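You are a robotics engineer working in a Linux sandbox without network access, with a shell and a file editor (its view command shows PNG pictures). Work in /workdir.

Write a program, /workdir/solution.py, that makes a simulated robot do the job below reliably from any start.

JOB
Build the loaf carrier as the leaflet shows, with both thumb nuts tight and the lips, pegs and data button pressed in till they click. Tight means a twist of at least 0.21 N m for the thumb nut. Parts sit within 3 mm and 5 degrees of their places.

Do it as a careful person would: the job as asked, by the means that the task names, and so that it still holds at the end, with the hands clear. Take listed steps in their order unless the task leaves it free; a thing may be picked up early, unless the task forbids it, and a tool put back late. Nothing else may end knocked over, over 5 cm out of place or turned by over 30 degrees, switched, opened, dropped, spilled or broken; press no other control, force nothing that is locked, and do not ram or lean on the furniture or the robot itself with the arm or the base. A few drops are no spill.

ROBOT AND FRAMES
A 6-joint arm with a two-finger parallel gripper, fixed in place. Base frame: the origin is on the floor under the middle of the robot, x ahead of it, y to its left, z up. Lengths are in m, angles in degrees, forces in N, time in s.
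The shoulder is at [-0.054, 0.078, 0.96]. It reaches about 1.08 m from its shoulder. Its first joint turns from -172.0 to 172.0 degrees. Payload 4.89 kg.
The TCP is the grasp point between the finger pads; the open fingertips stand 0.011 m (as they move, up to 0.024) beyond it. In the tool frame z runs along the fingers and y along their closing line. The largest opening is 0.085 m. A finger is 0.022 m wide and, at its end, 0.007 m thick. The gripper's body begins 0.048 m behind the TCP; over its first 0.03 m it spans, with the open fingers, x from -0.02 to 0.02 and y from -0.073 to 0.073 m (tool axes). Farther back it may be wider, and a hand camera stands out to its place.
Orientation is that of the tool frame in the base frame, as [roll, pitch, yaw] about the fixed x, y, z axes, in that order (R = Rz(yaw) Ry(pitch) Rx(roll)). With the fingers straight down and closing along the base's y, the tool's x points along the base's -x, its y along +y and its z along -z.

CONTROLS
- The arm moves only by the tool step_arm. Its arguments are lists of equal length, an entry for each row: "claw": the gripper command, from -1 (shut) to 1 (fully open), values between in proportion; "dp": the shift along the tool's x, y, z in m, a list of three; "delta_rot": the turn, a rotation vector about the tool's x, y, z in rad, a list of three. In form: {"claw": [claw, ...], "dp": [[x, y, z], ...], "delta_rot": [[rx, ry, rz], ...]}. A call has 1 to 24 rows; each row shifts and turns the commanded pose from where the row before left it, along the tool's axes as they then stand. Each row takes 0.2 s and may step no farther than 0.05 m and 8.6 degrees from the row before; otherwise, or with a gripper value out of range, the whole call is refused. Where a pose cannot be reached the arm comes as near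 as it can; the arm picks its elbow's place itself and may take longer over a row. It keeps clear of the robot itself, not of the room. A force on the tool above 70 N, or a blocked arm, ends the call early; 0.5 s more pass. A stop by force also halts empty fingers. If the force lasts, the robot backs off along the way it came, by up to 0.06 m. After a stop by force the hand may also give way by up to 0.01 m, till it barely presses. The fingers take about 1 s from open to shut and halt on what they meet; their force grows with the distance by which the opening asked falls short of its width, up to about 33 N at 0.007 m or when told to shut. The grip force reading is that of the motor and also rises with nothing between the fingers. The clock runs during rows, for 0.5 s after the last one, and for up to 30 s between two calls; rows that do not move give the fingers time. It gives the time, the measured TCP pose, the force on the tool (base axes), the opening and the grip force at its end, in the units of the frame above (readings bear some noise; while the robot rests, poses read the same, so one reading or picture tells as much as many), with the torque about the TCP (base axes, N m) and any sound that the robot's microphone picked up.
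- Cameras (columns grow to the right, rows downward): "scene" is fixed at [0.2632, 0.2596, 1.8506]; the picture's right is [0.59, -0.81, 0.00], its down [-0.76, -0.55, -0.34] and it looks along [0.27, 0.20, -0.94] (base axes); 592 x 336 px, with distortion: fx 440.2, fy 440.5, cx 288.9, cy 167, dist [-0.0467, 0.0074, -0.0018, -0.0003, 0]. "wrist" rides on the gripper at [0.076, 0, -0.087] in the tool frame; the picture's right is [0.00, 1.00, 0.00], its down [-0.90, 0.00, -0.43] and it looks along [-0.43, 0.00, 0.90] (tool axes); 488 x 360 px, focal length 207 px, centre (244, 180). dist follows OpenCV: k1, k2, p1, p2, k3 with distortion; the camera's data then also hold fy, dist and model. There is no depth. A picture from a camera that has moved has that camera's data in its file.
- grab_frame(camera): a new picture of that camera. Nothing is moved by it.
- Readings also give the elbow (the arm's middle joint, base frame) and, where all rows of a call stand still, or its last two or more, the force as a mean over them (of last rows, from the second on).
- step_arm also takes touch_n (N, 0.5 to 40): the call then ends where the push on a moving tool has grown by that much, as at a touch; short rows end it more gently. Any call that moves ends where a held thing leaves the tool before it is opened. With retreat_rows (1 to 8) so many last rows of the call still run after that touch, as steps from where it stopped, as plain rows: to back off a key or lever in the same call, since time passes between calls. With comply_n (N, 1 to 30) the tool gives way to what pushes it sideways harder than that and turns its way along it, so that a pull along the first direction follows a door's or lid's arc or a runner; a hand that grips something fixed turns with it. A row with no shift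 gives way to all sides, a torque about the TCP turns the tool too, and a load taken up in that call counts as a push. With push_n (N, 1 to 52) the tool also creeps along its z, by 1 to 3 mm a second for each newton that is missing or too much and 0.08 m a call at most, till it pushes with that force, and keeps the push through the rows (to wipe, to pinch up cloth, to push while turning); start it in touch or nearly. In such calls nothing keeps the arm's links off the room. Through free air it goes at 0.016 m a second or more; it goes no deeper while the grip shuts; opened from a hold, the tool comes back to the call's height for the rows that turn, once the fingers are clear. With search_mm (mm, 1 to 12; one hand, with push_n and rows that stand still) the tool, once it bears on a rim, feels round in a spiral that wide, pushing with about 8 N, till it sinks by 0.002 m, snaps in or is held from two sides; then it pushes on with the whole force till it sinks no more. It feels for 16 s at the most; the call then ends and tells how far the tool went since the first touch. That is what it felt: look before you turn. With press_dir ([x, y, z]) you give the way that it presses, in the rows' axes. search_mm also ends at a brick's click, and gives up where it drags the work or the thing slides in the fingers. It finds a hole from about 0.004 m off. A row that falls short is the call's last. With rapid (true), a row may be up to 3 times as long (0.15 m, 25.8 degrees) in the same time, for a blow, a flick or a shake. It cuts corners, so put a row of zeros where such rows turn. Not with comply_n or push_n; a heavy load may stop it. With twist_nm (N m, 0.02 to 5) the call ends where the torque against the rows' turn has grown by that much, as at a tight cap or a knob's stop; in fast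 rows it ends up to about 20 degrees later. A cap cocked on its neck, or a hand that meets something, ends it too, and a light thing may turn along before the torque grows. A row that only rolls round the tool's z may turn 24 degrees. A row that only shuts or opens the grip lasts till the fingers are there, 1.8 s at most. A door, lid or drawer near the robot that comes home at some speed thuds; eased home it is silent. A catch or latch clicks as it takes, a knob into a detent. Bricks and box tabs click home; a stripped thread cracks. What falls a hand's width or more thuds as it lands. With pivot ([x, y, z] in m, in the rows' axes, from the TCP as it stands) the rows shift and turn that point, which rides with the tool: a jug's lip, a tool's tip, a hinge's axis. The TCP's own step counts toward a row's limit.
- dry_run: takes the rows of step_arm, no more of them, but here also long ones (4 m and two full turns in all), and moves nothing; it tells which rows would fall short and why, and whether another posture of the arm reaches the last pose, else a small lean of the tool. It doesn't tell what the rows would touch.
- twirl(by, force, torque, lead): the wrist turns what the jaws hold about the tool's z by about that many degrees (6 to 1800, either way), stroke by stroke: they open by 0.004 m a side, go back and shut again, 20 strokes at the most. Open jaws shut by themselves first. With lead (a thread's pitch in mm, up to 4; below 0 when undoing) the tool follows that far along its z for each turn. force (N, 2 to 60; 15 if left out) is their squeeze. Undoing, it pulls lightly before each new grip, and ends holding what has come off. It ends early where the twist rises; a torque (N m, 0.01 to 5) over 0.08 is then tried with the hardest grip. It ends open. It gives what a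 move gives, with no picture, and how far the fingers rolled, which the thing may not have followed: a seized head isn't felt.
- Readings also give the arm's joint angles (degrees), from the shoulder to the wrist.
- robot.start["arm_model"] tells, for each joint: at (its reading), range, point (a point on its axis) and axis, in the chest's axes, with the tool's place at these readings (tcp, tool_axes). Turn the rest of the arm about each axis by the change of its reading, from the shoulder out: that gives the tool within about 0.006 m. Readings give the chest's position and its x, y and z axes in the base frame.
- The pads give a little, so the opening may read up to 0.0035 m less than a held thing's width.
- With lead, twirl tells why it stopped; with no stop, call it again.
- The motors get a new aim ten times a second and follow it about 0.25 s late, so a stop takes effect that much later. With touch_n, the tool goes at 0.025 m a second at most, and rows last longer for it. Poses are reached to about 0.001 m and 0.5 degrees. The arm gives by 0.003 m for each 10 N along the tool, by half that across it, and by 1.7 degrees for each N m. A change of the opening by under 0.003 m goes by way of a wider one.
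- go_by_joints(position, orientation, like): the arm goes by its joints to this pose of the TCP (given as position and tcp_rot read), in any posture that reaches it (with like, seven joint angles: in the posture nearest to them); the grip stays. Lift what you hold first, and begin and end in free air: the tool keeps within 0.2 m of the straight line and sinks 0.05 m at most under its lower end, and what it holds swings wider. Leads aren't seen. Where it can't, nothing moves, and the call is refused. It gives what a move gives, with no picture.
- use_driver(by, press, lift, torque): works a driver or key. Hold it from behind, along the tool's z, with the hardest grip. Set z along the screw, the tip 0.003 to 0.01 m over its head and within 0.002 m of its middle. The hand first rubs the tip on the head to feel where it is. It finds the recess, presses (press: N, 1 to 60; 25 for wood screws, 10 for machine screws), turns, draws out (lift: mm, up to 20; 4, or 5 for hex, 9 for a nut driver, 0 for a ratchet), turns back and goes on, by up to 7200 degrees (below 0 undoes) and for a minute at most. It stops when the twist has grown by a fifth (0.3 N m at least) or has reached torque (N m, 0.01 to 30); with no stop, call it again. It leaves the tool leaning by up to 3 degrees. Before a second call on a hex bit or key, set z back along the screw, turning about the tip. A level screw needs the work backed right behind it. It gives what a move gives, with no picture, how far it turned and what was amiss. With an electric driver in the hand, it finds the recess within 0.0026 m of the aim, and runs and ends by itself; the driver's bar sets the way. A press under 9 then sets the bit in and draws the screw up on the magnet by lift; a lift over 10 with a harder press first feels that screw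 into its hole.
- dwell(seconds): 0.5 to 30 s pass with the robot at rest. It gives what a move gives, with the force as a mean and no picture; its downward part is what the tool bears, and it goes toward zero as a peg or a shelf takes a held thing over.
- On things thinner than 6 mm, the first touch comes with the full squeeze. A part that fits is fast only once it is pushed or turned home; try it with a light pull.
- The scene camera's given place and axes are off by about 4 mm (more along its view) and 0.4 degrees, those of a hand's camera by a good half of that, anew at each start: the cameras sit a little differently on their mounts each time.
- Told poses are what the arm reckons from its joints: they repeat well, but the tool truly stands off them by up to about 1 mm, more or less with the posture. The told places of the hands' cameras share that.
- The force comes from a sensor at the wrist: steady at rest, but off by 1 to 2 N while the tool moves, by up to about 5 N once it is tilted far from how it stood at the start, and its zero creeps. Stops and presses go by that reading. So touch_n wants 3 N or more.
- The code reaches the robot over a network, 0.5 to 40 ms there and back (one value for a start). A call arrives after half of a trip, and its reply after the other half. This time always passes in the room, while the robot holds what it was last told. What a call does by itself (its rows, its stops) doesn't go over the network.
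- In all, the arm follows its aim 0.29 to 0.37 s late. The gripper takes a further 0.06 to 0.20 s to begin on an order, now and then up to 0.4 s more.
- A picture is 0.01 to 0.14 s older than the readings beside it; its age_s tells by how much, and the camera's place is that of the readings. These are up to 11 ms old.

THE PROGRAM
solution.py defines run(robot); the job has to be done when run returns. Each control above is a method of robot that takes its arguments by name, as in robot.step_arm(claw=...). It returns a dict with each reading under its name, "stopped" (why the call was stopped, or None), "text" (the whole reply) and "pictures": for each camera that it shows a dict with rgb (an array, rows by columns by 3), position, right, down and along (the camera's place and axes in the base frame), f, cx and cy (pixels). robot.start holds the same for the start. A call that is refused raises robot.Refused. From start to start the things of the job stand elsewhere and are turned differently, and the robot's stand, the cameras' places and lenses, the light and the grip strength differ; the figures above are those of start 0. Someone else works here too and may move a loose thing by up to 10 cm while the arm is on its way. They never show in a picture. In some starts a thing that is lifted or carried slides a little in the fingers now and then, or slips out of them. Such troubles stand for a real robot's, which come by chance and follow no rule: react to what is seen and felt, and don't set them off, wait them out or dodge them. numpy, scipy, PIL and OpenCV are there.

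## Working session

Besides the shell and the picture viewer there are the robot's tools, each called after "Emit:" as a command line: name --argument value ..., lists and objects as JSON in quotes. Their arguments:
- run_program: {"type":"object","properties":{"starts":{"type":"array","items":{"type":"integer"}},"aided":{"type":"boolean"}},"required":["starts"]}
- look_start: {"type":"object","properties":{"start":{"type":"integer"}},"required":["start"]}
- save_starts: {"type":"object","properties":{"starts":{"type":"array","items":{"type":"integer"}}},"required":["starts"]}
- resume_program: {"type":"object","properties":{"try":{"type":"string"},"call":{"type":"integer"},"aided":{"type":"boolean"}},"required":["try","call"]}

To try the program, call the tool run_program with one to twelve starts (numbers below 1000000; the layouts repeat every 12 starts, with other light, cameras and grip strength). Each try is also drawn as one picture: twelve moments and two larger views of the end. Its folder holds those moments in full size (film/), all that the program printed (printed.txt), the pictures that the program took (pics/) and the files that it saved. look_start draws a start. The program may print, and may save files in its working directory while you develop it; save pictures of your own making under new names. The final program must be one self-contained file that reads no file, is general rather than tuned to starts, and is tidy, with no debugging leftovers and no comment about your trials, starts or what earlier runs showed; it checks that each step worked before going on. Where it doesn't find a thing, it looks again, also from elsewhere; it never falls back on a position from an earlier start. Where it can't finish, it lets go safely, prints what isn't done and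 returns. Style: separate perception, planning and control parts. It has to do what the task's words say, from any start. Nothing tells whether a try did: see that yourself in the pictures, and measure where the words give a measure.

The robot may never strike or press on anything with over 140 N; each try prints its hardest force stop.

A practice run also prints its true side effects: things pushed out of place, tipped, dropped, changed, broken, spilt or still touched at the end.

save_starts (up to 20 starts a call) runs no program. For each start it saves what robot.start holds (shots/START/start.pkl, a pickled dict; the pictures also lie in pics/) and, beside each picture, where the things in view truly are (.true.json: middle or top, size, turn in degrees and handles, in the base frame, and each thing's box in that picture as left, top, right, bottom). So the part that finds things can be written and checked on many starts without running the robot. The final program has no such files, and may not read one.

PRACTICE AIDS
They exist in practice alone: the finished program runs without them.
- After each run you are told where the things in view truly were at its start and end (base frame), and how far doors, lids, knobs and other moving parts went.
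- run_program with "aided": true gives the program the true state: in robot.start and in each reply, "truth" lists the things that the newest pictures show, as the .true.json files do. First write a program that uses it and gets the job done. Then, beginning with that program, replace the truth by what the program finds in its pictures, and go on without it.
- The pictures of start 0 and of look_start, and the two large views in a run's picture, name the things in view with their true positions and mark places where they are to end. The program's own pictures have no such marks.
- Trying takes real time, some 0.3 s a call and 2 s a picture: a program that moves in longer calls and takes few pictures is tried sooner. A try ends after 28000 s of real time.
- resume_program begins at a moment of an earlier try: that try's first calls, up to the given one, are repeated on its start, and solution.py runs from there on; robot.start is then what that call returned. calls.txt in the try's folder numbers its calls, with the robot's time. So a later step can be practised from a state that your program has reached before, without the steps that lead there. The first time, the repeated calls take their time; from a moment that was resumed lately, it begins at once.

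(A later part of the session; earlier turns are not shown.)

```bash
cd /workdir; cat src/75_hand.py
```

```text
# ======================================================================
# Control, part 2: fitting a held part by feel
# ======================================================================

GIVE = 3000.0           # N/m; how the arm gives along the tool
PROBES = {'peg': (7, 20), 'button': (7, 20), 'rail': (8, 14), 'end plate': (7, 12, 17)}
ON_THREAD = 0.0105      # a nut that stands lower than this is past the end of its rod
RAIL_BLOCKED = 0.33     # N m about the TCP when one end of the rail bears on a tie rod
PAST_THREAD = 0.112     # an end plate that stands lower than this is on the plain part of its rod


def pecks(pitch, count):
    """Offsets on a honeycomb, nearest first; the first coordinate is the less certain one."""
    points = [(i + j / 2, 0.866 * j) for i in range(-5, 6) for j in range(-3, 4)]
    return pitch * np.array(sorted(points, key=lambda p: np.hypot(p[0] / 1.5, p[1]))[:count])


class Fitter:
    """Brings a held part down to its seat; `seat` is the tool's pose once it is there."""

    def __init__(self, arm, thing, seat, entry):
        self.arm, self.thing, self.seat, self.entry = arm, thing, seat, entry
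        self.goal = seat @ thing.grip
        self.slack = 0.0025 if thing.kind == 'rail' else 0.004
        self.hindered = False

    @property
    def height(self):
        return self.arm.tool[2, 3] - self.seat[2, 3]

    def _trouble(self, what):
        return Trouble(f'the {self.thing.kind} {what}', self.goal[:3, 3])

    def lower(self, height, force, step=0.002):
        """Goes down to a height over the seat, or till it pushes with a force."""
        return self.arm.straight(self.arm.level_with(self.seat[2, 3] + height), step, touch_n=force)

    def push(self, height=0.0, step=0.002):
        """Pushes down with rising forces. Tells whether the part has got to a height."""
        for force in PROBES.get(self.thing.kind, (7, 10)):
            self.lower(height - 0.003 - force / GIVE, force, step)
            if self.height < height + self.slack:
                return True
        self.hindered = True
        return False

    def work_in(self, height=0.0, step=0.002):
        """Pushes down to a height, feeling round for the hole wherever the part bears on a rim."""
        last = np.inf
        while not self.push(height, step):
            if self.height > last - 0.002:
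                raise self._trouble('does not go in')
            last = self.height
            self.arm.search()

    def peck(self, starts, attempt):
        """Makes an attempt from one pose after the other, till one of them works."""
        arm = self.arm
        for i, start in enumerate(starts):
            if i:
                arm.straight(arm.level_with(start[2, 3]), 0.006)
                arm.straight(start)
            if attempt():
                return
        raise self._trouble('does not go in')

    def line_up(self, tool):
        self.arm.straight(tool, 0.004, touch_n=7)
        if self.arm.tool[2, 3] > tool[2, 3] + 0.003:
            raise self._trouble('meets something too early')
        self.arm.settle(tool)

    def set_down(self):
        """Stands the part on a flat surface."""
        self.line_up(shifted(self.seat, 0.01 * Z))
        self.lower(-0.012, 4)

    def stow(self):
        """Puts the part in a slot of its rack, pushing only if it does not go in freely."""
        self.line_up(shifted(self.seat, (self.entry + 0.005) * Z))
        if self.lower(0.0, 4) and self.height > 0.002:
            self.work_in()

    def insert(self):
        kind = self.thing.kind
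        if kind == 'rail':
            self.thread_rail()
        else:
            self.line_up(shifted(self.seat, (self.entry + 0.005) * Z))
        if kind == 'nut':
            across = unit(self.arm.aim[:3, 0] * (1, 1, 0))
            self.peck([shifted(self.arm.aim, a * across + b * np.cross(Z, across))
                       for a, b in pecks(0.0012, 9)], self.roll_on)
        elif self.entry == TIE_TOP:
            self.thread_plate()
        else:
            self.work_in()

    def click(self):
        """Presses ever harder till the part clicks. Tells whether it has."""
        for force in (15, 25, 33):
            if 'snap' not in self.arm.heard:
                self.lower(-0.003 - force / GIVE, force)
        return 'snap' in self.arm.heard

    def roll_on(self):
        """Rolls a nut, pushing lightly, till it sinks to where the thread takes it."""
        arm = self.arm
        self.lower(0.003, 4)
        axis = apply(arm.aim, self.thing.grip[:3, 3])
        arm.run([turned(arm.aim, Z, -8 * k, axis) for k in range(1, 12)], push_n=5)
        return self.height < ON_THREAD

    def thread_plate(self):
        """Puts an end plate over its tie rod, slides it down and swings it on to the dowel."""
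        self.work_in(PAST_THREAD)
        self.work_in(DOWEL_HEIGHT + 0.01, 0.005)
        rod, start = apply(self.goal, (FENCE_X, 0, 0)), self.arm.level_with(self.seat[2, 3] + 0.02)
        self.peck([turned(start, Z, swing, rod) for swing in (0, 0.8, -0.8, 1.6, -1.6, 2.6, -2.6)],
                  lambda: self.push() or (self.height < DOWEL_HEIGHT - 0.003 and self.rock(rod)))

    def rock(self, pivot):
        """Rocks a part that sticks, pushing on. Tells whether it has got to its seat."""
        arm = self.arm
        rows = [turned(arm.aim, axis, angle, pivot) for axis in self.goal[:3, :3].T[::-1]
                for angle in (0.7, 0.7, -0.7, -0.7, 0)]
        arm.run(rows, push_n=12, press_dir=(-arm.aim[2, :3]).tolist())
        return self.height < self.slack

    def thread_rail(self):
        """Puts the rail over the tie rods, one end after the other. An end that bears on
        its rod shows as a torque, long before the force is large enough to be felt."""
        arm, across, along = self.arm, self.goal[:3, 0], self.goal[:3, 1]
        end = apply(self.goal, (0, END_Y, 0))

        def slanted(tool, drop):
            return turned(tool, across, np.degrees(drop / (2 * END_Y)), end + self.entry * Z)

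        def sinks(pose_at):
            free, start = arm.torque @ across, arm.aim
            for depth in (0.003, 0.005, 0.007, 0.009):
                arm.run([pose_at(start, depth)])
                if abs(arm.torque @ across - free) > RAIL_BLOCKED:
                    return False
            return True

        self.line_up(slanted(shifted(self.seat, (self.entry + 0.003) * Z), -0.009))
        self.peck([shifted(arm.aim, a * across + b * along) for a, b in pecks(0.0009, 23)],
                  lambda: sinks(lambda tool, depth: shifted(tool, -depth * Z)))
        self.peck([shifted(turned(arm.aim, Z, np.degrees(a / (2 * END_Y)), end), 0.4 * b * along)
                   for a, b in pecks(0.0009, 23)], lambda: sinks(slanted))


# ======================================================================
# Control, part 3: taking, carrying and fastening parts
# ======================================================================

TIGHT = 0.3             # N m
NUT_OPENING = 0.048
SQUARE_MATCH = 0.45     # a held nut that matches worse than this is tilted between the pads


class Hand:
    """Moves about the scene and works on it, checking each step."""

    def __init__(self, arm, eyes, planner, scene):
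        self.arm, self.eyes, self.planner, self.scene = arm, eyes, planner, scene
        self.load = self.hold = self.grip = self.site = None
        self.tries = 0

    @property
    def askew(self):
        """Whether the held part does not sit between the pads as it should."""
        return (not -0.004 < self.arm.opening - self.hold.width < 0.002
                or (self.load.kind == 'nut' and self.load.match < SQUARE_MATCH))

    def space(self, opening=None):
        return self.planner.space(self.arm.opening if opening is None else opening, self.load)

    def go(self, goal, opening=None):
        """Goes to a pose round all that is known, opening or shutting empty fingers meanwhile."""
        arm, space = self.arm, self.space(opening)
        if opening is not None and space.clearance(arm.aim, 0.005) < 0.004:
            self.rise()
        path = space.route(arm.aim, goal)
        if path is None:
            self.rise()
            path = space.route(arm.aim, goal)
        if path is None:
            raise Trouble('there is no free way')
        if opening is not None:
            arm.order_opening(opening)
        if arm.follow(path):
            raise Trouble('the arm was stopped on its way', arm.tool[:3, 3])
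        arm.resync()

    def rise(self, by=0.05, step=0.012):
        self.arm.straight(self.space().climb(self.arm.aim, by)[-1], step, rest=1)

    def back_off(self):
        self.arm.aim = self.arm.tool
        self.arm.straight(backed(self.arm.aim), 0.012, rest=2)

    def close_on(self, tool, width, name, slack=0.003):
        """Comes in along the fingers and shuts them on something of a given width."""
        arm, opening = self.arm, self.arm.opening
        arm.straight(backed(tool, 0.034))
        arm.straight(tool, 0.005, touch_n=8)
        fault = 'out of reach or blocked' if gap(arm.tool, tool)[0] > 0.003 else None
        if not fault:
            arm.set_opening(0.0)
            fault = None if -0.004 < arm.opening - width < slack else 'not between the fingers'
        if fault:
            arm.set_opening(opening)
            self.back_off()
            raise Trouble(f'the {name} is {fault}', tool[:3, 3])

    # ---- carrying -------------------------------------------------------

    def carry(self, move):
        self.take(move.thing, move.pick, move.hold)
        self.deliver(move.site)

    def take(self, thing, pick, hold):
        arm, eyes = self.arm, self.eyes
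        thing.T = thing.T @ pick.spin
        relative = inverse(thing.T) @ pick.tool
        thing.failed.add(id(hold))
        self.go(backed(pick.tool), pick.opening)
        view = eyes.look()
        if eyes.shows(view, thing) and eyes.track(thing, [view]) < thing.doubt:
            thing.doubt -= 0.15
            thing.failed.remove(id(hold))
            raise Trouble(f'the {thing.kind} does not look as expected', thing.middle)
        skew = angle_between(relative[:3, 1], hold.tool[:3, 1])
        self.close_on(thing.T @ relative, hold.width, thing.kind, 0.003 + 0.0006 * skew)
        thing.grip = aligned(inverse(arm.tool) @ thing.T, hold)
        self.load, self.hold, self.site, self.tries = thing, hold, None, 0
        self.grip, arm.held = Grip(thing, self.scene.things), min(hold.width, arm.opening)
        arm.straight(shifted(arm.aim, PULL_OUT * Z), 0.006, rest=2)
        for _ in range(4):
            if self.askew:          # its slot may still keep it from turning
                self.grip.touched = True
                self.rise(0.01, 0.003)
        self.look_at_load()

    def look_at_load(self):
        view = self.eyes.look()
        self.grip.update(view)
        if self.askew:
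            raise Trouble(f'the {self.load.kind} is held askew')
        return view

    def deliver(self, site):
        """Puts the held part on one of a site's goals and lets it go."""
        arm, thing, self.site = self.arm, self.load, site
        drop = self.hover(site)
        goal = frame_of(site) @ drop.goal @ drop.spin
        fitter = Fitter(arm, thing, goal @ inverse(thing.grip), site.entry)
        mounting, arm.heard, clicked = site.base is self.scene.floor, '', False
        try:
            (fitter.insert if mounting else fitter.stow if site.entry else fitter.set_down)()
            if mounting and thing.kind in SNAPS:
                clicked = fitter.click()
                if not clicked and fitter.height < SEATED:
                    self.heed_silence(goal)
            elif fitter.hindered:
                self.check_grip(goal)
        except Trouble:
            arm.held, self.grip.touched = None, True
            arm.straight(arm.level_with(fitter.seat[2, 3] + site.entry + HOVER), 0.008)
            raise
        self.let_go(goal)
        if mounting:
            self.scene.mount(thing, drop.goal, clicked)
        if mounting and thing.kind == 'nut':
            return self.tighten(thing)
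        self.back_off()
        if mounting:
            self.check_seat(thing)
        elif self.eyes.track(thing, [self.eyes.look()]) < GOOD_MATCH:
            raise Trouble(f'the {thing.kind} is not seen as it was put', thing.middle)

    def way_down(self, site):
        """How the part, as it is held now, can be put on one of a site's goals; or None."""
        return self.planner.drop(self.load, self.load.grip, self.arm.opening, site, slack=0.002)

    def hover(self, site):
        """Holds the part over its goal, and looks at both till they are as expected."""
        thing = self.load
        for _ in range(4):
            drop = self.way_down(site)
            if drop is None:
                raise Trouble(f'the {thing.kind} cannot be put down as it is held')

            def over():
                seat = frame_of(site) @ drop.goal @ drop.spin @ inverse(thing.grip)
                return shifted(seat, (site.entry + HOVER) * Z)

            self.go(over())
            view = self.look_at_load()
            if site.base is self.scene.floor:
                self.check_floor(view, thing.shape.solids.moved(site.base.T @ drop.goal))
            distance, angle = gap(over(), self.arm.tool)
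            if distance < 0.006 and angle < 3:
                return drop
        raise Trouble(f'the {thing.kind} keeps moving in the fingers')

    def let_go(self, at):
        self.arm.set_opening(self.arm.opening + 2 * RELEASE)
        self.arm.aim = self.arm.tool
        self.load.T, self.load.grip, self.load.failed = at, None, set()
        self.load = None

    def put_down(self, points):
        """Lowers the part as it is held and lets go at the touch: over one of some points of
        the bench, or else right here."""
        arm, thing, space = self.arm, self.load, self.space()
        self.rise(0.03)
        for swing, point in itertools.product((0, 50, -50, 100, -100, 180), points):
            outward = heading(point - self.planner.chain.base[:2])
            R = turn(Z, outward + swing - heading(-arm.aim[:3, 0])) @ arm.aim[:3, :3]
            low = thing.shape.extent(R @ thing.grip[:3, :3])[0][2] + (R @ thing.grip[:3, 3])[2]
            over = pose((*point, BENCH_Z + 0.06 - min(low, -0.03)), R)
            if space.clearance(shifted(over, -0.04 * Z), 0.01) > 0.005 and space.route(arm.aim, over):
                self.go(over)
                break
        self.lower_and_release()
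        raise Trouble(f'the {thing.kind} has been put down unsteadily', thing.middle)

    def lower_and_release(self):
        arm = self.arm
        arm.held = None
        arm.straight(arm.level_with(BENCH_Z), 0.004, touch_n=4)
        self.let_go(arm.tool @ self.load.grip)
        self.back_off()

    def take_stock(self):
        """After a setback: finds out whether the part is still held, and strikes it off if not."""
        arm = self.arm
        if self.load:
            arm.held = None
            arm.run([arm.aim] * 3)
            if arm.opening > 0.004:
                arm.held = arm.opening
            else:
                self.scene.things.remove(self.load)
                self.load = None
        arm.resync()

    # ---- checking and fastening -----------------------------------------

    def heed_silence(self, goal):
        """A part that has gone down without a click is tried once more. If a lip stays silent,
        it is upside down."""
        thing = self.load
        if thing.kind == 'lip' and self.tries:
            thing.grip = thing.grip @ TURNED_OVER
            self.grip = Grip(thing, self.scene.things)
        if thing.kind == 'lip' or not self.tries:
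            raise Trouble(f'the {thing.kind} does not click', goal[:3, 3])

    def check_grip(self, goal):
        """Makes sure that the held part has gone in, and has not just slid in the fingers."""
        self.grip.touched = True
        self.grip.update(self.eyes.look())
        distance, angle = gap(self.arm.tool @ self.load.grip, goal)
        if distance > 0.006 or angle > 5:
            raise Trouble(f'the {self.load.kind} has slid in the fingers', goal[:3, 3])

    def check_floor(self, view, focus=None):
        match = self.eyes.track_floor([view], focus=focus)
        if match is not None and match < FLOOR_MATCH:
            raise Trouble('the floor is not where it was', self.scene.floor.p)

    def height_of(self, thing):
        """How far a mounted part stands over its seat."""
        view = self.eyes.look()
        self.check_floor(view)
        height = self.eyes.height(thing, [view])
        if height is None:
            raise Trouble(f'the {thing.kind} is not seen in its place', thing.middle)
        return height

    def check_seat(self, thing):
        if self.height_of(thing) > SEATED and thing.kind not in SNAPS:
            thing.fast = False

    def fasten(self, thing):
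        if thing.kind == 'nut':
            above = self.planner.over_nut(shifted(thing.T, 0.007 * Z))
            self.go(backed(above), NUT_OPENING)
            self.tighten(thing)
        else:
            self.press(thing)

    def press(self, thing):
        """Presses a part home with the shut fingertips. If it will not go, it counts as loose."""
        arm = self.arm
        top = apply(thing.T, (0, 0, thing.shape.skin[:, 2].max()))
        tool = self.planner.reach_for(top + 0.008 * Z, 0.0, 0.0, (0, 15, 30), without=[thing])
        if tool is None:
            raise Trouble(f'the {thing.kind} cannot be pressed')
        self.go(shifted(tool, 0.03 * Z), 0.0)
        arm.heard, force = '', 38 if thing.kind in SNAPS else 12
        arm.straight(shifted(tool, -(0.011 + force / GIVE) * Z), 0.003, touch_n=force)
        arm.straight(shifted(tool, 0.04 * Z), rest=2)
        height = self.height_of(thing)
        thing.fast = 'snap' in arm.heard or height < (SEATED / 2 if thing.kind in SNAPS else SEATED)
        if not thing.fast:
            thing.place, thing.T = None, shifted(thing.T, height * Z)

    def tighten(self, nut):
        """Screws a nut down from its rod's end till the twist rises and it sits on the rail."""
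        arm, tight = self.arm, False
        arm.set_opening(NUT_OPENING)
        try:
            for _ in range(8):
                height = self.height_of(nut)
                if tight and height < SEATED:
                    nut.fast = True
                    return
                tool = self.planner.over_nut(shifted(nut.T, height * Z), heading(-arm.aim[:3, 0]))
                if gap(arm.tool, tool)[0] > 0.01 and arm.straight(backed(tool, 0.004), 0.005, touch_n=8):
                    break
                arm.settle(tool)
                if tight:
                    arm.twirl(-270, 2 * TIGHT)
                tight = arm.twirl(1800, TIGHT)
            raise Trouble('the nut does not get tight', nut.middle)
        finally:
            last_joint = np.degrees(self.planner.chain.joints(arm.aim)[0][0, 5])
            arm.straight(turned(backed(arm.aim), Z, 0.15 * last_joint), rest=1)

    def rake(self, stroke):
        """Draws a part along with the shut fingertips. Tells whether it may have been met."""
        arm = self.arm
        self.go(shifted(stroke.tool, 0.03 * Z), 0.0)
        touched = arm.straight(shifted(stroke.tool, -0.005 * bool(stroke.force) * Z), 0.002, touch_n=4)
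        if touched or not stroke.force:
            arm.straight(shifted(arm.aim, -stroke.force / GIVE * Z), 0.002)
            arm.straight(shifted(arm.aim, stroke.shift), 0.003, touch_n=20)
        arm.straight(shifted(arm.aim, 0.03 * Z), 0.005, rest=1)
        return bool(touched) or not stroke.force

    def pull_floor(self, drag):
        """Takes the floor by a tie rod and slides it over the bench."""
        arm, floor = self.arm, self.scene.floor
        tool = self.planner.pull(self.scene, drag.rod, drag.shift)
        if tool is None:
            raise Trouble('the tie rod cannot be taken')
        relative = inverse(floor.T) @ tool
        self.go(backed(tool), ROD_OPENING)
        self.check_floor(self.eyes.look())
        self.close_on(floor.T @ relative, 0.008, 'tie rod')
        before = arm.tool[:3, 3]
        arm.straight(shifted(arm.aim, drag.shift), 0.004, touch_n=35)
        *_, after = dragged(floor.T, drag.rod, (arm.tool[:3, 3] - before) * (1, 1, 0))
        self.scene.set_floor(after)
        arm.set_opening(ROD_OPENING)
        self.back_off()
```

```bash
cd /workdir; cat src/80_job.py; sed -n 1,322p src/30_fit.py
```

```text
# ======================================================================
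# Control, part 4: looking round
# ======================================================================

HIGH = 1.15             # the hand is above everything on the bench at this height
HEADROOM = {'end plate': 0.16, 'divider': 0.11}     # for a missing part that may stand anywhere

# Views as (x, y) from the floor's middle, distance, yaw and lean.
TOUR = [(-0.08, -0.5, 0.3, -90, 0), (-0.16, -0.4, 0.3, 0, 0), (0.1, -0.36, 0.32, 0, 5),
        (-0.03, -0.17, 0.25, -90, 0), (-0.16, -0.13, 0.25, 0, 0), (-0.06, -0.08, 0.22, 170, 0),
        (-0.06, 0.08, 0.22, 150, 15), (-0.03, 0.17, 0.25, 90, 10), (-0.01, 0, 0.22, 0, 40),
        (0.1, 0.1, 0.3, 0, 15), (-0.16, 0.14, 0.25, 0, 0), (-0.13, 0.42, 0.32, 30, 15)]
FLOOR_VIEWS = [(0, 0.12, 0.27, 0, 25), (0, -0.12, 0.27, 0, 25), (0, 0, 0.33, 0, 0)]


class Scout:
    """Takes the camera to where it can see what is needed."""

    def __init__(self, hand):
        self.hand, self.eyes, self.scene = hand, hand.eyes, hand.scene
        self.planner, self.rounds = hand.planner, itertools.count()

    def views(self, stations):
        """Pictures from (target, distance, yaw, lean), in the order that suits the arm."""
        hand, here = self.hand, self.hand.arm.aim[:3, 3]
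        if np.linalg.norm(stations[-1][0] - here) < np.linalg.norm(stations[0][0] - here):
            stations = stations[::-1]
        opening, views = None if hand.load else FULL_OPENING, []
        lowest = LOW + max(height * bool(self.scene.missing(kind)) for kind, height in HEADROOM.items())
        for station in stations:
            space = hand.space(opening)
            tool = self.planner.vantage(space, lowest, *station)
            if tool is not None and space.route(hand.arm.aim, tool):
                hand.go(tool, opening)
                views.append(self.eyes.look())
        return views

    def from_above(self, swing=0):
        return self.views([(turn(Z, a + swing / 4) @ (0.74, 0, BENCH_Z), 0.52, a + 90 - swing, 0)
                           for a in (-22, 3, 28, 53)])

    def round_floor(self, stations, swing=0):
        T = self.scene.floor.T
        return self.views([(apply(T, (x, y, 0)), distance, heading(T[:3, 0]) + yaw + swing, lean)
                           for x, y, distance, yaw, lean in stations])

    def close_by(self, point):
        outward = heading(point - self.planner.chain.base) + 25 * (next(self.rounds) % 3 - 1)
        return self.views([(point, 0.3, outward - 70, 0), (point, 0.18, outward - 25, 48),
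                           (point, 0.19, outward, 12), (point, 0.19, outward + 80, 25)])

    def survey(self):
        """Finds the large things, the camera's seat and then the small parts."""
        hand, eyes = self.hand, self.eyes
        first = [eyes.look()]
        hand.arm.straight(hand.arm.level_with(max(HIGH, hand.arm.aim[2, 3])), 0.03)
        views = []
        for swing in (0, 45, -45):
            views += self.from_above(swing)
            missing = eyes.find_fixtures(views)
            if not missing:
                break
        if set(missing) - {'leaflet'}:
            raise Impasse(f'not found: {", ".join(missing)}')
        views += first + self.round_floor(TOUR)
        eyes.calibrate(views)
        self.make_sure(eyes.find_missing(views))

    def make_sure(self, things, enough=GOOD_MATCH):
        """Takes a closer look at those parts that were not seen well enough or lie askew."""
        for thing in things:
            if thing in self.scene.things and (thing.match < enough or rank(thing) % 1):
                self.eyes.reconsider(thing, self.close_by(thing.middle))

    def search(self, kind):
        """Looks all over the bench, from other sides each time, till no part of a kind is missing."""
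        for swing in (0, 50, -50):
            if swing < 0:
                self.scene.phantoms.clear()
            views = self.round_floor(TOUR, swing) + self.from_above(swing)
            for thing in self.scene.loose(kind) if swing else ():
                self.eyes.reconsider(thing, views)
            self.make_sure(self.eyes.find_missing(views), SURE_MATCH)
            if not self.scene.missing(kind):
                return
        raise Impasse(f'a {kind} is nowhere to be seen')

    def locate_floor(self):
        eyes = self.eyes
        views = self.round_floor(FLOOR_VIEWS)
        match, T = eyes.track_floor(views, 0.012, 3) or 0.0, self.scene.floor.T
        if match < GOOD_MATCH and eyes.find_floor(views + self.from_above()):
            views = self.round_floor(FLOOR_VIEWS)
            if (eyes.track_floor(views, 0.006, 1.5) or 0.0) < match:
                self.scene.set_floor(T)
        return views

    def review(self, point):
        """Looks again at everything round and below a point where something went wrong."""
        below = np.array([point[0], point[1], min(point[2], LOW + 0.02)])
        near_floor = inside_rim(self.scene.floor, point[:2]) > -0.05
        views = (self.locate_floor() if near_floor else []) + self.close_by(below)
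        for thing in list(self.scene.things):
            distance = thing.solids().distance(np.linspace(point, below, 12)).min()
            reach = 0.1 if thing.place is None else 0.03
            if thing.kind in PLACES and thing.grip is None and distance < reach:
                self.eyes.reconsider(thing, views)
        self.make_sure(self.eyes.find_missing(views, 0.42), SURE_MATCH)

    def inspect_carrier(self):
        """Checks that all mounted parts are still in their seats."""
        views = self.locate_floor()
        for thing in self.scene.mounted():
            height = self.eyes.height(thing, nearest_views(views, thing.middle, 3))
            if height is None or height > SEATED:
                self.eyes.reconsider(thing, views + self.close_by(thing.middle))


# ======================================================================
# The job
# ======================================================================

class Job:
    """Builds the carrier in the leaflet's order and sorts out what goes wrong."""

    def __init__(self, robot):
        self.scene, self.arm = Scene(), Arm(robot)
        self.planner = Planner(Chain(robot.start), self.scene.things)
        self.strategy = Strategy(self.planner, self.scene)
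        self.hand = Hand(self.arm, Eyes(robot, self.arm, self.scene), self.planner, self.scene)
        self.scout = Scout(self.hand)

    def build(self):
        kinds = list(PLACES)
        self.scout.survey()
        self.mount(kinds[:1])
        self.persist(self.bring_floor_near, 6)
        for thing in self.scene.loose(*STUBBY):
            self.persist(lambda: self.bring_out(thing), 2)
        self.mount(kinds[:kinds.index('rail')], inspect=True)
        self.mount(kinds[:kinds.index('nut')])
        self.persist(self.bring_floor_near, 6)
        self.mount(kinds, inspect=True)

    def mount(self, kinds, inspect=False):
        """Gets all parts of some kinds mounted and fast, in their order."""
        for kind in kinds:
            if not self.persist(lambda: self.advance(kind), 2 * len(PLACES[kind]) + 20):
                raise Impasse(f'the {kind} could not be mounted')
        if inspect:
            self.persist(lambda: self.scout.inspect_carrier() or True, 2)
            self.mount(kinds)

    def persist(self, step, limit):
        """Repeats a step till it reports that all is done. Tells whether it has."""
        trouble = None
        for _ in range(limit):
            try:
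                if trouble or self.hand.load:
                    self.recover(trouble and trouble.where)
                trouble = None
                if step():
                    return True
            except Trouble as setback:
                print(f'Setback: {setback}.')
                trouble = setback
        return False

    def recover(self, where):
        hand = self.hand
        hand.take_stock()
        if where is not None:
            self.scout.review(where)
        if hand.load:
            hand.tries += 1
            self.unload([hand.site] if hand.site and hand.tries == 1 else [])

    def unload(self, sites):
        """Takes the held part to the first site that will do, or else sets it aside."""
        hand, thing = self.hand, self.hand.load
        sites = sites + self.strategy.parking_sites(thing)[max(hand.tries - 2, 0):]
        for site in sites:
            if not hand.askew and hand.way_down(site):
                return hand.deliver(site)
        hand.put_down(self.strategy.free_spots(thing, -1.0))

    # ---- steps: each does one thing, or tells that nothing is left to do ----

    def advance(self, kind):
        scene = self.scene
        unfastened = [t for t in scene.mounted(kind) if not t.fast]
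        if unfastened:
            self.hand.fasten(unfastened[0])
        elif not scene.free_places(kind):
            return True
        elif scene.missing(kind):
            self.scout.search(kind)
        else:
            move = self.strategy.toward_carrier(kind)
            if move is None:
                self.loosen(min(scene.loose(kind), key=lambda t: t.strokes))
            elif len(move.thing.failed) >= 3:
                self.loosen(move.thing)
            else:
                self.hand.carry(move)
        return False

    def loosen(self, thing):
        """Draws a part into the open that cannot be taken where it lies."""
        where, stroke = thing.middle, self.strategy.stroke(thing)
        thing.failed, thing.strokes = set(), thing.strokes + 1
        if not (self.hand.rake(stroke) if stroke else thing.strokes < 3):
            self.scene.strike_off(thing)
        raise Trouble(f'the {thing.kind} could not be taken where it lay', where)

    def bring_floor_near(self):
        drag = self.strategy.drag()
        if drag is None:
            return True
        move = next(filter(None, map(self.strategy.parking, self.strategy.in_floors_way())), None)
        if move:
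            self.hand.carry(move)
        else:
            self.hand.pull_floor(drag)
            self.scout.locate_floor()
        return False

    def bring_out(self, thing):
        """Moves a small part aside now if the carrier would be in the way of it later."""
        if thing in self.scene.things and self.strategy.shut_in_later(thing):
            move = self.strategy.parking(thing)
            if move:
                self.hand.carry(move)
        return True

    def finish(self):
        """Lets go of whatever is still held, takes the hand clear and reports."""
        hand = self.hand
        if hand.load:
            hand.site = None
            self.persist(lambda: True, 4)
        if hand.load:
            hand.lower_and_release()
        hand.rise(max(HIGH - self.arm.aim[2, 3], 0.0))
        undone = {kind: len(places) - sum(t.fast for t in self.scene.mounted(kind))
                  for kind, places in PLACES.items()}
        left = ', '.join(f'{count} x {kind}' for kind, count in undone.items() if count)
        print(f'Not mounted and fast: {left}.' if left else 'The loaf carrier is built.')


# ======================================================================
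# Perception, part 1: pictures and the fitting of shapes to them
# ======================================================================

PIXEL_ORIGIN = 0.5      # the cameras' data count from a pixel's corner, arrays from its middle


class Thing:
    """A thing in the room. While it is held, `grip` is its pose in the tool frame."""

    def __init__(self, kind, T, shape=None):
        self.kind, self.T, self.shape = kind, T, shape or SHAPES[kind]
        self.grip = None
        self.place = None           # its pose on the floor, once it is mounted
        self.fast = False           # clicked in or screwed tight, if it needs to be
        self.match = 0.0            # how well the pictures agreed with it the last time
        self.doubt = 0.5 if kind == 'nut' else 0.4      # a poorer match calls for a closer look
        self.focus = None           # solids near which its edges count most
        self.failed = set()         # the holds that have not worked on it where it lies
        self.strokes = 0            # how often a fingertip has been drawn over it

    @property
    def p(self):
        return self.T[:3, 3]

    @property
    def middle(self):
        return apply(self.T, self.shape.middle)

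    def pose_in(self, view):
        return self.T if self.grip is None else view.tool @ self.grip

    def solids(self, view=None):
        return self.shape.solids.moved(self.T if view is None else self.pose_in(view))


class Mount:
    """How the hand's camera truly sits, relative to its told pose."""

    def __init__(self):
        self.error = np.eye(4)


class View:
    """One picture of the hand's camera with the tool's pose and opening."""

    def __init__(self, picture, tool, opening, mount):
        axes = np.stack([picture[k] for k in ('right', 'down', 'along')], 1)
        self.told = pose(picture['position'], Rotation.from_matrix(axes).as_matrix())
        self.tool, self.opening, self.mount = tool, round(float(opening), 4), mount
        self.f, self.centre = picture['f'], np.array([picture['cx'], picture['cy']]) - PIXEL_ORIGIN
        self.rgb = np.ascontiguousarray(picture['rgb'][:, :, :3])
        self.size = np.array(self.rgb.shape[1::-1])
        self._slopes = self._hand = self.colours = None

    @property
    def camera(self):
        return self.told @ self.mount.error

    @property
    def eye(self):
        return self.camera[:3, 3]

    def project(self, points):
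        """Pixel coordinates and depth."""
        q = apply(inverse(self.camera), points)
        depth = np.maximum(q[..., 2], 1e-3)
        return self.centre + self.f * q[..., :2] / depth[..., None], q[..., 2]

    def rays(self, pixels):
        xy = (np.asarray(pixels, float) - self.centre) / self.f
        return np.concatenate([xy, np.ones_like(xy[..., :1])], -1) @ self.camera[:3, :3].T

    def on_level(self, pixels, z):
        d = self.rays(pixels)
        return self.eye + d * ((z - self.eye[2]) / np.minimum(d[..., 2], -1e-3))[..., None]

    def inside(self, pixels, depth, border=4):
        return (depth > 0.02) & ((pixels > border) & (pixels < self.size - 1 - border)).all(axis=-1)

    def hand(self, with_palm=True):
        """The hand's solids in the base frame."""
        return Solids.join([finger_solids(self.opening)] + [PALM] * with_palm).moved(self.tool)

    def hand_mask(self):
        """The pixels that the hand covers, with a rim."""
        if self._hand is None:
            self._hand = self.cover(self.hand().grown(0.002))
        return self._hand

    def cover(self, solids):
        """The pixels that some solids cover."""
        mask = np.zeros(self.rgb.shape[:2], np.uint8)
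        a = np.arange(12) * np.pi / 6
        ring = np.stack([np.cos(a), np.sin(a)], 1)
        drum = np.array([(x, y, z) for x, y in ring for z in (-1, 1)])
        cube = np.array(list(itertools.product((-1, 1), repeat=3)))
        to_camera = inverse(self.camera)
        for T, half, is_round in zip(solids.frames, solids.halves, solids.rounds):
            q = apply(to_camera @ T, half * (drum if is_round else cube))
            front, behind = q[q[:, 2] > 0.01], q[q[:, 2] <= 0.01, None]
            if len(front):
                cut = front + (behind - front) * (front[:, 2:] - 0.01) / (front - behind)[..., 2:]
                q = np.vstack([front, cut.reshape(-1, 3)])
                pixels = self.centre + self.f * q[:, :2] / q[:, 2:]
                cv2.fillConvexPoly(mask, cv2.convexHull(np.round(pixels * 4).astype(np.int32)), 1,
                                   shift=2)
        return mask > 0

    def slopes(self, pixels, normals):
        """The colour's slope across and along edges with the given normals."""
        if self._slopes is None:
            image = self.rgb.astype(np.float32)
            self._slopes = [ndimage.gaussian_filter(image, (0.8, 0.8, 0), order=order)
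                            for order in ((0, 1, 0), (1, 0, 0))]
        gx, gy = (sample(g, pixels, cv2.INTER_CUBIC) for g in self._slopes)
        nx, ny = normals[..., :1], normals[..., 1:]
        return gx * nx + gy * ny, gy * nx - gx * ny


def sample(image, pixels, method=cv2.INTER_LINEAR):
    shape = pixels.shape[:-1]
    flat = pixels.reshape(-1, 2).astype(np.float32)
    count = len(flat)
    flat = np.concatenate([flat, np.zeros((-count % 256 or (0 if count else 256), 2), np.float32)])
    out = cv2.remap(image, flat.reshape(-1, 256, 2), None, method)
    return out.reshape((-1,) + image.shape[2:])[:count].reshape(shape + image.shape[2:])


class Edges:
    """The edge points of one thing that one view should show."""

    def __init__(self, thing, view, others):
        self.thing, self.view = thing, view
        T, eye = thing.pose_in(view), view.eye
        local, tangents, inward = thing.shape.outline(apply(inverse(T), eye))
        points = apply(T, local)
        pixels, depth = view.project(points)
        keep = np.flatnonzero(view.inside(pixels, depth))
        if len(keep) and thing.shape is not PADS:
            nearer = points[keep] + 0.0012 * unit(eye - points[keep])
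            blockers = [thing.solids(view).grown(-0.0002)]
            blockers += [o.solids(view).grown(0.0003) for o in others if o is not thing]
            blockers.append(view.hand(with_palm=thing.grip is None).grown(0.0012))
            keep = keep[~Solids.join(blockers).hide(eye, nearer)]
        points, pixels = points[keep], pixels[keep]
        along = view.project(points + 1e-4 * tangents[keep] @ T[:3, :3].T)[0] - pixels
        self.normals = unit(along)[:, ::-1] * (1, -1)
        into = view.project(points + 1e-4 * inward[keep] @ T[:3, :3].T)[0] - pixels
        self.dark_side = np.sign((into * self.normals).sum(axis=1)) * inward[keep].any(axis=1)
        self.local, self.pixels = local[keep], pixels
        self.weight = self._distinctness(pixels)
        if thing.focus is not None:
            self.weight *= 3 / (1 + (np.maximum(thing.focus.distance(points), 0) / 0.035) ** 2)
        if thing.grip is not None and thing.shape is not PADS:
            self.weight *= 0.4 + 1.6 * self.normals[:, 1] ** 2      # a slide moves the cross edges

    def _distinctness(self, pixels):
        """Edges with a parallel one close beside them blur together and count little."""
        weight = np.ones(len(pixels))
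        if len(pixels) > 1:
            i, j = cKDTree(pixels).query_pairs(5.0, output_type='ndarray').T
            across = np.abs(((pixels[i] - pixels[j]) * self.normals[i]).sum(axis=1))
            parallel = np.abs((self.normals[i] * self.normals[j]).sum(axis=1)) > 0.97
            close = parallel & (across > 0.5) & (across < 2.8)
            close &= (self.dark_side[i] == 0) | (self.dark_side[j] == 0)
            weight[i[close]] = weight[j[close]] = 0.15
        return weight

    def __len__(self):
        return len(self.local)

    def strength(self, pixels):
        """Edge strength at pixels (..., point, 2), zero where the edge runs another way."""
        across, along = self.view.slopes(pixels, self.normals)
        size = np.sqrt((across ** 2).mean(axis=-1))
        wrong = self.dark_side * across.mean(axis=-1) > 0
        return np.where(wrong | (np.sqrt((along ** 2).mean(axis=-1)) > 0.9 * size), 0, size)

    def scores(self, poses):
        """For each pose of the thing, how many of the points lie on edges of the picture."""
        points = self.local @ poses[:, :3, :3].transpose(0, 2, 1) + poses[:, None, :3, 3]
        s = self.strength(self.view.project(points)[0])
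        return (np.maximum(s - 0.8, 0) / (s + 2.5)) @ self.weight

    def match(self, radius):
        """Looks along each normal for the picture's edge."""
        pixels = self.view.project(apply(self.thing.pose_in(self.view), self.local))[0]
        steps = np.arange(-radius - 0.5, radius + 0.51, 0.5)
        s = self.strength(pixels + steps[:, None, None] * self.normals)
        peak = (s[1:-1] >= s[:-2]) & (s[1:-1] > s[2:]) & (s[1:-1] > 1.5)
        merit = peak * np.sqrt(s[1:-1]) * np.exp(-(steps[1:-1, None] / radius) ** 2)
        k, n = merit.argmax(axis=0) + 1, np.arange(len(self))
        a, b, c = s[k - 1, n], s[k, n], s[k + 1, n]
        offset = steps[k] + 0.25 * np.clip((a - c) / np.minimum(a - 2 * b + c, -1e-6), -1, 1)
        self.target = pixels + offset[:, None] * self.normals
        self.found = merit.max(axis=0) > 0
        self.trust = self.found * self.weight * np.minimum(b / 8, 1) ** 2
        self.offset = offset

    def equations(self):
        """Residuals (pixels) and their slopes by the thing's pose and by the camera's."""
        view, T = self.view, self.thing.pose_in(self.view)
        points = apply(T, self.local)
        q = apply(inverse(view.camera), points)
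        xy = q[:, :2] / q[:, 2:]
        residual = ((view.centre + view.f * xy - self.target) * self.normals).sum(axis=1)
        d = np.column_stack([self.normals, -(self.normals * xy).sum(axis=1)]) * view.f / q[:, 2:]
        d_local = d @ view.camera[:3, :3].T @ T[:3, :3]
        return (residual, np.hstack([d_local, np.cross(self.local, d_local)]),
                -np.hstack([d, np.cross(q, d)]))


def nudged(T, step):
    return T @ pose(step[:3], Rotation.from_rotvec(step[3:]).as_matrix())


def difference(T0, T):
    D = inverse(T0) @ T
    return np.r_[D[:3, 3], Rotation.from_matrix(D[:3, :3]).as_rotvec()]


def freedom(shift, angle, axes=None, pivot=(0, 0, 0)):
    """Prior information on a pose: how far (m, degrees) it may move along and about
    some axes through a pivot, both given in the thing's own frame."""
    sigma = np.r_[np.broadcast_to(shift, 3), np.radians(np.broadcast_to(angle, 3))]
    A = np.eye(3) if axes is None else np.asarray(axes).T
    to_axes = np.block([[A, -A @ np.cross(np.eye(3), pivot)], [np.zeros((3, 3)), A]])
    scaled = to_axes / np.maximum(sigma, 1e-6)[:, None]
    return scaled.T @ scaled


def on_bench(thing, shift=0.02, spin=20.0, rise=0.0, tilt=0.0):
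    """Prior for a thing that can slide and spin on a level surface."""
    return freedom((shift, shift, rise), (tilt, tilt, spin), axes=thing.T[:3, :3].T,
                   pivot=apply(inverse(thing.T), thing.middle))


EDGE_NOISE = 0.8        # pixels; generous, as neighbouring points err alike


def fit(priors, views, others=(), radii=(5, 3, 2, 1.5), mount=None):
    """Moves the things in `priors` till their edges lie on those in the views.
    With `mount` the camera's seat is fitted too."""
    things = list(priors)
    slot = {t: slice(6 * i, 6 * i + 6) for i, t in enumerate(things)}
    n = 6 * len(things) + 6
    seat = slice(n - 6, n)
    state = lambda t: t.T if t.grip is None else t.grip
    first = {t: state(t) for t in things}
    everything = list(dict.fromkeys([*others, *things]))
    for round_, radius in enumerate(radii):
        if round_ % 2 == 0:
            edges = [Edges(t, v, everything) for v in views for t in things]
            edges = [e for e in edges if len(e)]
        for e in edges:
            e.match(radius)
        for _ in range(3):
            H, g = np.zeros((n, n)), np.zeros(n)
            for t in things:
                H[slot[t], slot[t]] = priors[t]
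                g[slot[t]] = priors[t] @ difference(first[t], state(t))
            H[seat, seat] = freedom(0.003, 0.4) if mount else np.eye(6)
            if mount:
                g[seat] = H[seat, seat] @ difference(np.eye(4), mount.error)
            for e in edges:
                residual, by_thing, by_camera = e.equations()
                w = e.trust / (1 + (residual / (0.3 * radius)) ** 2) / EDGE_NOISE ** 2
                J = np.hstack([by_thing, by_camera * bool(mount)])
                index = np.r_[slot[e.thing], seat]
                H[np.ix_(index, index)] += J.T @ (w[:, None] * J)
                g[index] += J.T @ (w * residual)
            step = -np.linalg.solve(H, g)
            for t in things:
                if t.grip is None:
                    t.T = nudged(t.T, step[slot[t]])
                else:
                    t.grip = nudged(t.grip, step[slot[t]])
            if mount:
                mount.error = nudged(mount.error, step[seat])


def grid(*spans):
    """All combinations of offsets, from (reach, step) for each of the six coordinates."""
    ticks = [np.arange(-round(reach / step), round(reach / step) + 1) * step if reach else [0.0]
             for reach, step in spans]
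    return np.array(list(itertools.product(*ticks)))


def motions(offsets, pivot):
    """Rigid motions about a pivot, from rows of shifts (m) and rotation vectors (degrees)."""
    M = np.tile(np.eye(4), (len(offsets), 1, 1))
    M[:, :3, :3] = Rotation.from_rotvec(np.radians(offsets[:, 3:])).as_matrix()
    M[:, :3, 3] = pivot + offsets[:, :3] - M[:, :3, :3] @ pivot
    return M


def scores(thing, views, others, moves):
    """How many of a thing's edge points lie on edges after each of some moves (given in the
    tool frame if it is held), and how many points there are."""
    total, count = np.zeros(len(moves)), 0.0
    for view in views:
        edges = Edges(thing, view, others)
        if len(edges):
            poses = moves @ thing.T if thing.grip is None else view.tool @ moves @ thing.grip
            total += np.concatenate([edges.scores(part) for part in
                                     np.array_split(poses, len(poses) * len(edges) // 200000 + 1)])
            count += edges.weight.sum()
    return total, max(count, 1.0)


def sweep(thing, views, others, moves, penalty=0.0):
    """Makes the best of some moves. Returns the share of the points that then lie on edges."""
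    total, count = scores(thing, views, others, moves)
    best = np.argmax(total - penalty)
    if thing.grip is None:
        thing.T = moves[best] @ thing.T
    else:
        thing.grip = moves[best] @ thing.grip
    return total[best] / count
```

```bash
cd /workdir; cat t55.py; cat t56.py; cat rp.py; cat devrun.py; cat build.sh; cat src/90_run.py
```

```text
# in-hand pictures with overlay: run:n ...
from rp import *
ims=[]
def held(R,n):
    i=R.pics[n][0]; l=next(x for x in R.L[i+1:i+4] if x.startswith(' hand')); return parse_thing(l)
if __name__=='__main__':
  for spec in sys.argv[1:]:
    name,ns=spec.split(':'); R=Run(name)
    for n in map(int,ns.split(',')):
        v=R.view(n); t=held(R,n); t.T=t.pose_in(v)
        a=cv2.resize(v.rgb,None,fx=2,fy=2,interpolation=cv2.INTER_CUBIC); b=overlay(v,[t],[],scale=2)
        ims+=[a[200:640,290:690],b[200:640,290:690]]
  pack(ims,W=1970)
import glob,re,collections,numpy as np
D=collections.defaultdict(list)
for f in sorted(glob.glob('runs/03[0-3]*/log.txt')):
    L=open(f).read().split('\n'); n=0; first=True
    for i,l in enumerate(L):
        if l.endswith(' pic'): n=int(l.split()[0][1:])
        if 'CARRY' in l: k=0
        m=re.match(r' hand slid=(\w+) (.*)\(hand\).* m(\d\.\d+)',l)
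        if m:
            nxt=[]
            for x in L[i+1:]:
                if x.startswith('== t') : break
                if x.startswith('Setback'): nxt.append(x[9:40]); break
                if 'SEARCH' in x: nxt.append('S')
            D[m.group(2)].append((float(m.group(3)),f[5:8]+'_start'+f.split('start')[1].split('/')[0]+':%d'%n,k,m.group(1)[0],''.join(nxt))); k+=1
for kind,v in D.items():
    v.sort(); a=np.array([x[0] for x in v]); print(kind,len(v),np.percentile(a,[2,5,10,50]).round(2))
    for x in v[:9]: print('   ',*x)
# replay helpers for logged runs
from dv import *
import pickle,re,os,sys
def nums(s): return np.array(re.findall(r'-?\d+\.?\d*',s),float)
def mk(p,e): return pose(p/1000,Rotation.from_euler('xyz',e,True).as_matrix())
class Run:
    def __init__(s,name):
        s.name=name; s.L=open(f'runs/{name}/log.txt').read().split('\n'); s.st=pickle.load(open(f'runs/{name}/states.pkl','rb'))
        files=sorted(glob.glob(f'runs/{name}/pics/*_wrist.png'),key=lambda f:int(os.path.basename(f).split('_')[0]))[1:]
        s.pics={}; w=85.3; k=0
        for i,l in enumerate(s.L):
            m=re.search(r' w(\d+\.\d)',l)
            if m and l.startswith('  #'): w=float(m.group(1))
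            if l.endswith(' pic') and k<len(files): s.pics[int(l.split()[0][1:])]=(i,files[k],w/1000); k+=1
        s.first=s.st[min(s.st)]; s.mount=Mount(); s.mount.error=s.first['mount']
    def view(s,n):
        i,f,w=s.pics[n]; v=View(load_cam(f),None,w,s.mount); v.tool=v.told@inverse(s.first['seat']); return v
    def eyes(s,n):
        st=s.st[max(k for k in s.st if k<=n)]; sc=Scene(bench=st['bench'])
        for k,T,pl,fa in st['things']:
            t=Thing(k,T); t.place,t.fast=pl,fa; sc.things.append(t)
        e=Eyes.__new__(Eyes); e.scene=sc; e.mount=s.mount; e.palette=Palette.__new__(Palette); e.palette.bench=st['palette']; return e
    def hovers(s):
        for n,(i,f,w) in s.pics.items():
            if i+3<len(s.L) and s.L[i+2].startswith(' hand ') and s.L[i+3].startswith(' floor'):
                m=re.match(r' hand slid=\w+ (.*)\(hand\) \[(.*?)\] \[(.*?)\]',s.L[i+2]); kind=m.group(1); G=mk(nums(m.group(2)),nums(m.group(3)))
                m=re.match(r' floor \S+ floor \[(.*?)\] \[(.*?)\]',s.L[i+3]); F=mk(nums(m.group(1)),nums(m.group(2)))
                lefts=[]
                for l in s.L[i+4:i+40]:
                    if l.startswith(' left'): lefts.append(float(l.split()[1]))
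                    if 'SEARCH' in l: lefts.append('S')
                    if l.endswith('pic'): break
                yield n,kind,G,F,lefts
def parse_thing(l):
    m=re.search(r'(lip|divider|end plate|rod|rail|nut|peg|button|floor)(\(hand\))? \[(.*?)\] \[(.*?)\]',l)
    t=Thing(m.group(1),mk(nums(m.group(3)),nums(m.group(4))))
    if m.group(2): t.grip=t.T
    return t
CM=np.array([(0,0,0),(0,160,0),(255,255,255),(150,150,150),(60,60,60),(0,0,255),(0,255,255),(255,0,0),(255,0,255),(0,128,255)],np.uint8)
import time as _time, traceback as _tb, pickle as _pk, builtins as _bi, re as _re
_LOG=open('log.txt','w'); _STATES={}; _COUNT=[0]; LIMIT=[2600,14]
class Enough(Exception): pass
def print(*a):
    line=' '.join(map(str,a)); _LOG.write(line+'\n'); _LOG.flush()
    if _re.match(r'Setback|Stopping|Not |The loaf|END|Trace',line): _bi.print(('#%d '%_R[0].n if _R else '')+line[-260:])
    if line.startswith('Setback'):
        _COUNT[0]+=1
        if _COUNT[0]>LIMIT[1]: _COUNT[0]=-99; raise Enough()
_R=[]
def dump(job):
    e=job.hand.eyes
    _STATES[_R[0].n]=dict(things=[(t.kind,t.T,t.place,t.fast) for t in job.scene.things],bench=job.scene.bench,mount=e.mount.error,palette=e.palette.bench,seat=e.seat)
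    _pk.dump(_STATES,open('states.pkl','wb'))
np.set_printoptions(suppress=True, linewidth=220)
class Logged:
    def __init__(s, r): s.r, s.start, s.Refused, s.n, s.truth, s.t = r, r.start, r.Refused, 0, r.start.get('truth'), 0
    def __getattr__(s, name):
        def call(**k):
            r = getattr(s.r, name)(**k); s.n += 1
            if r.get('truth') and name == 'grab_frame': s.truth = r['truth']
            if name == 'grab_frame': print('  #%d pic' % s.n); return r
            s.t = r['t']
            opt = ' '.join('%s=%s' % (a, round(b, 3)) for a, b in k.items() if a not in ('claw', 'dp', 'delta_rot', 'press_dir'))
            st = (r['stopped'] or '').replace("the force on the tool changed by as much as was asked; the commanded pose now lies on the row's line, as far along as the tool got", 'touch')
            ex = ' '.join('%s=%s' % (a, r[a]) for a in ('heard', 'fingers rolled', 'strokes') if a in r)
            if 'out of reach' in r['text']: ex += ' ' + [l for l in r['text'].split('\n') if 'out of reach' in l][0][:200]
            print('  #%d t%.0f %s%s %s %s %s F%s T%s w%.1f %s %s' % (s.n, r['t'], name[:5], len(k.get('dp', '')), opt, (np.array(r['position']) * 1000).round(1), r['tcp_rot'], r['force'], r['torque'], r['width'] * 1000, st, ex))
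            return r
        return call
def _show(t):
    T = t.T if t.grip is None else t.grip
    import warnings; warnings.simplefilter('ignore')
    return '%s%s %s %s m%.2f' % (t.kind, '' if t.grip is None else '(hand)', (T[:3, 3] * 1000).round(1), Rotation.from_matrix(T[:3, :3]).as_euler('xyz', True).round(1), t.match)
def _truth(R, t):
    if not R.truth: return ''
    name = {'nut': 'thumb nut'}.get(t.kind, t.kind)
    L = [e for e in (R.truth['things'] if isinstance(R.truth, dict) else R.truth) if name in e.get('name', '') and 'centre' in e]
    if not L: return ' TRUE none'
    mid = t.middle if t.kind != 'floor' else apply(t.T, (0, 0, 0.0625))
    key = lambda e: np.array(e['centre'])
    e = min(L, key=lambda e: np.linalg.norm(key(e) - mid))
    return ' TRUE-believed %s yaw %s tilt %s' % (((key(e) - mid) * 1000).round(1), e.get('yaw'), e.get('tilt'))
def _patch(cls, name, before=None, after=None):
    f = getattr(cls, name)
    def g(self, *a, **k):
        if before: print(before(self, *a, **k))
        t0 = _time.process_time(); r = f(self, *a, **k); dt = _time.process_time() - t0
        if after: print(after(r, self, *a, **k) + (' (%.1fs)' % dt if dt > 1.5 else ''))
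        return r
    setattr(cls, name, g)
def instrument(R):
    _patch(Eyes, 'track', None, lambda r, e, t, *a: ' track ' + _show(t) + _truth(R, t))
    _patch(Eyes, 'track_floor', None, lambda r, e, *a, **k: ' floor %.2f %s' % (-1 if r is None else r, _show(e.scene.floor)) + _truth(R, e.scene.floor))
    def ih(r, g, v):
        t = g.thing; t.T = t.pose_in(v); return ' hand slid=%s %s' % (r, _show(t)) + _truth(R, t)
    _patch(Grip, 'update', lambda g, v: ' was ' + _show(g.thing), ih)
    _patch(Eyes, 'height', None, lambda r, e, t, v: ' height %s %s' % (None if r is None else round(r * 1000, 1), _show(t)) + _truth(R, t))
    _patch(Eyes, 'reconsider', None, lambda r, e, t, v: ' reconsidered %s %s' % (t in e.scene.things, _show(t)) + _truth(R, t))
    _patch(Eyes, 'find_missing', None, lambda r, e, *a: ' found ' + ' | '.join(map(_show, r)))
    _patch(Eyes, 'calibrate', None, lambda r, e, v: ' mount %s' % (difference(np.eye(4), e.mount.error) * 1000).round(1))
    _patch(Hand, 'carry', lambda h, m: '== t%.0f #%d CARRY %s -> %s cost %.1f lean %.0f open %.0f' % (R.t, R.n, _show(m.thing), m.site.base.kind if m.site.base else 'bench', m.cost, m.hold.lean, m.pick.opening * 1000))
    for n in ('press', 'tighten'): _patch(Hand, n, lambda h, t, n=n: '== t%.0f #%d %s %s' % (R.t, R.n, n.upper(), _show(t)))
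    _patch(Hand, 'rake', lambda h, s: '== t%.0f #%d RAKE %s by %s force %d' % (R.t, R.n, _show(s.thing), (s.shift * 1000).round(), s.force))
    _patch(Fitter, 'rock', None, lambda r, f, *a: ' rocked %.1f' % (f.height * 1000))
    _patch(Hand, 'pull_floor', lambda h, d: '== t%.0f #%d PULL %s' % (R.t, R.n, (d.shift * 1000).round()))
    _patch(Scout, 'review', lambda h, p: '== t%.0f #%d REVIEW %s' % (R.t, R.n, (np.array(p) * 1000).round()))
    for n in ('search', 'inspect_carrier', 'locate_floor'): _patch(Scout, n, lambda h, *a, n=n: '== t%.0f #%d %s' % (R.t, R.n, n.upper()))
    _patch(Fitter, 'lower', None, lambda r, f, *a: ' left %.1f' % (f.height * 1000))
    _patch(Arm, 'search', lambda a: ' SEARCH-MM')
    _patch(Fitter, 'roll_on', None, lambda r, f, *a: ' rolled %.1f' % (f.height * 1000))
    _patch(Fitter, 'line_up', None, lambda r, f, T: ' lined %s %.2f' % (((T - f.arm.tool)[:3, 3] * 1000).round(1), gap(T, f.arm.tool)[1]))
def run(robot):
    main(robot, lambda job: job.build())
def main(robot, what):
    R = Logged(robot); _R.append(R); instrument(R)
    job = Job(R)
    adv = Job.advance
    def advance(j, kind):
        if R.t > LIMIT[0]: raise Enough()
        dump(j); return adv(j, kind)
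    Job.advance = advance
    try:
        what(job)
    except Enough:
        print('Stopping: dev limit')
    except (Impasse, Trouble, robot.Refused) as trouble:
        print(f'Stopping: {trouble}.')
    except Exception:
        print(_tb.format_exc())
    job.finish()
    print('END t%.0f calls %d' % (R.t, R.n))
#!/bin/sh
cd /workdir
cat src/[0-8]*.py > core.py
cat src/[0-8]*.py ${1:-src/90_run.py} > solution.py
def run(robot):
    job = Job(robot)
    try:
        job.build()
    except (Impasse, Trouble, robot.Refused) as trouble:
        print(f'Stopping: {trouble}.')
    finally:
        job.finish()
```

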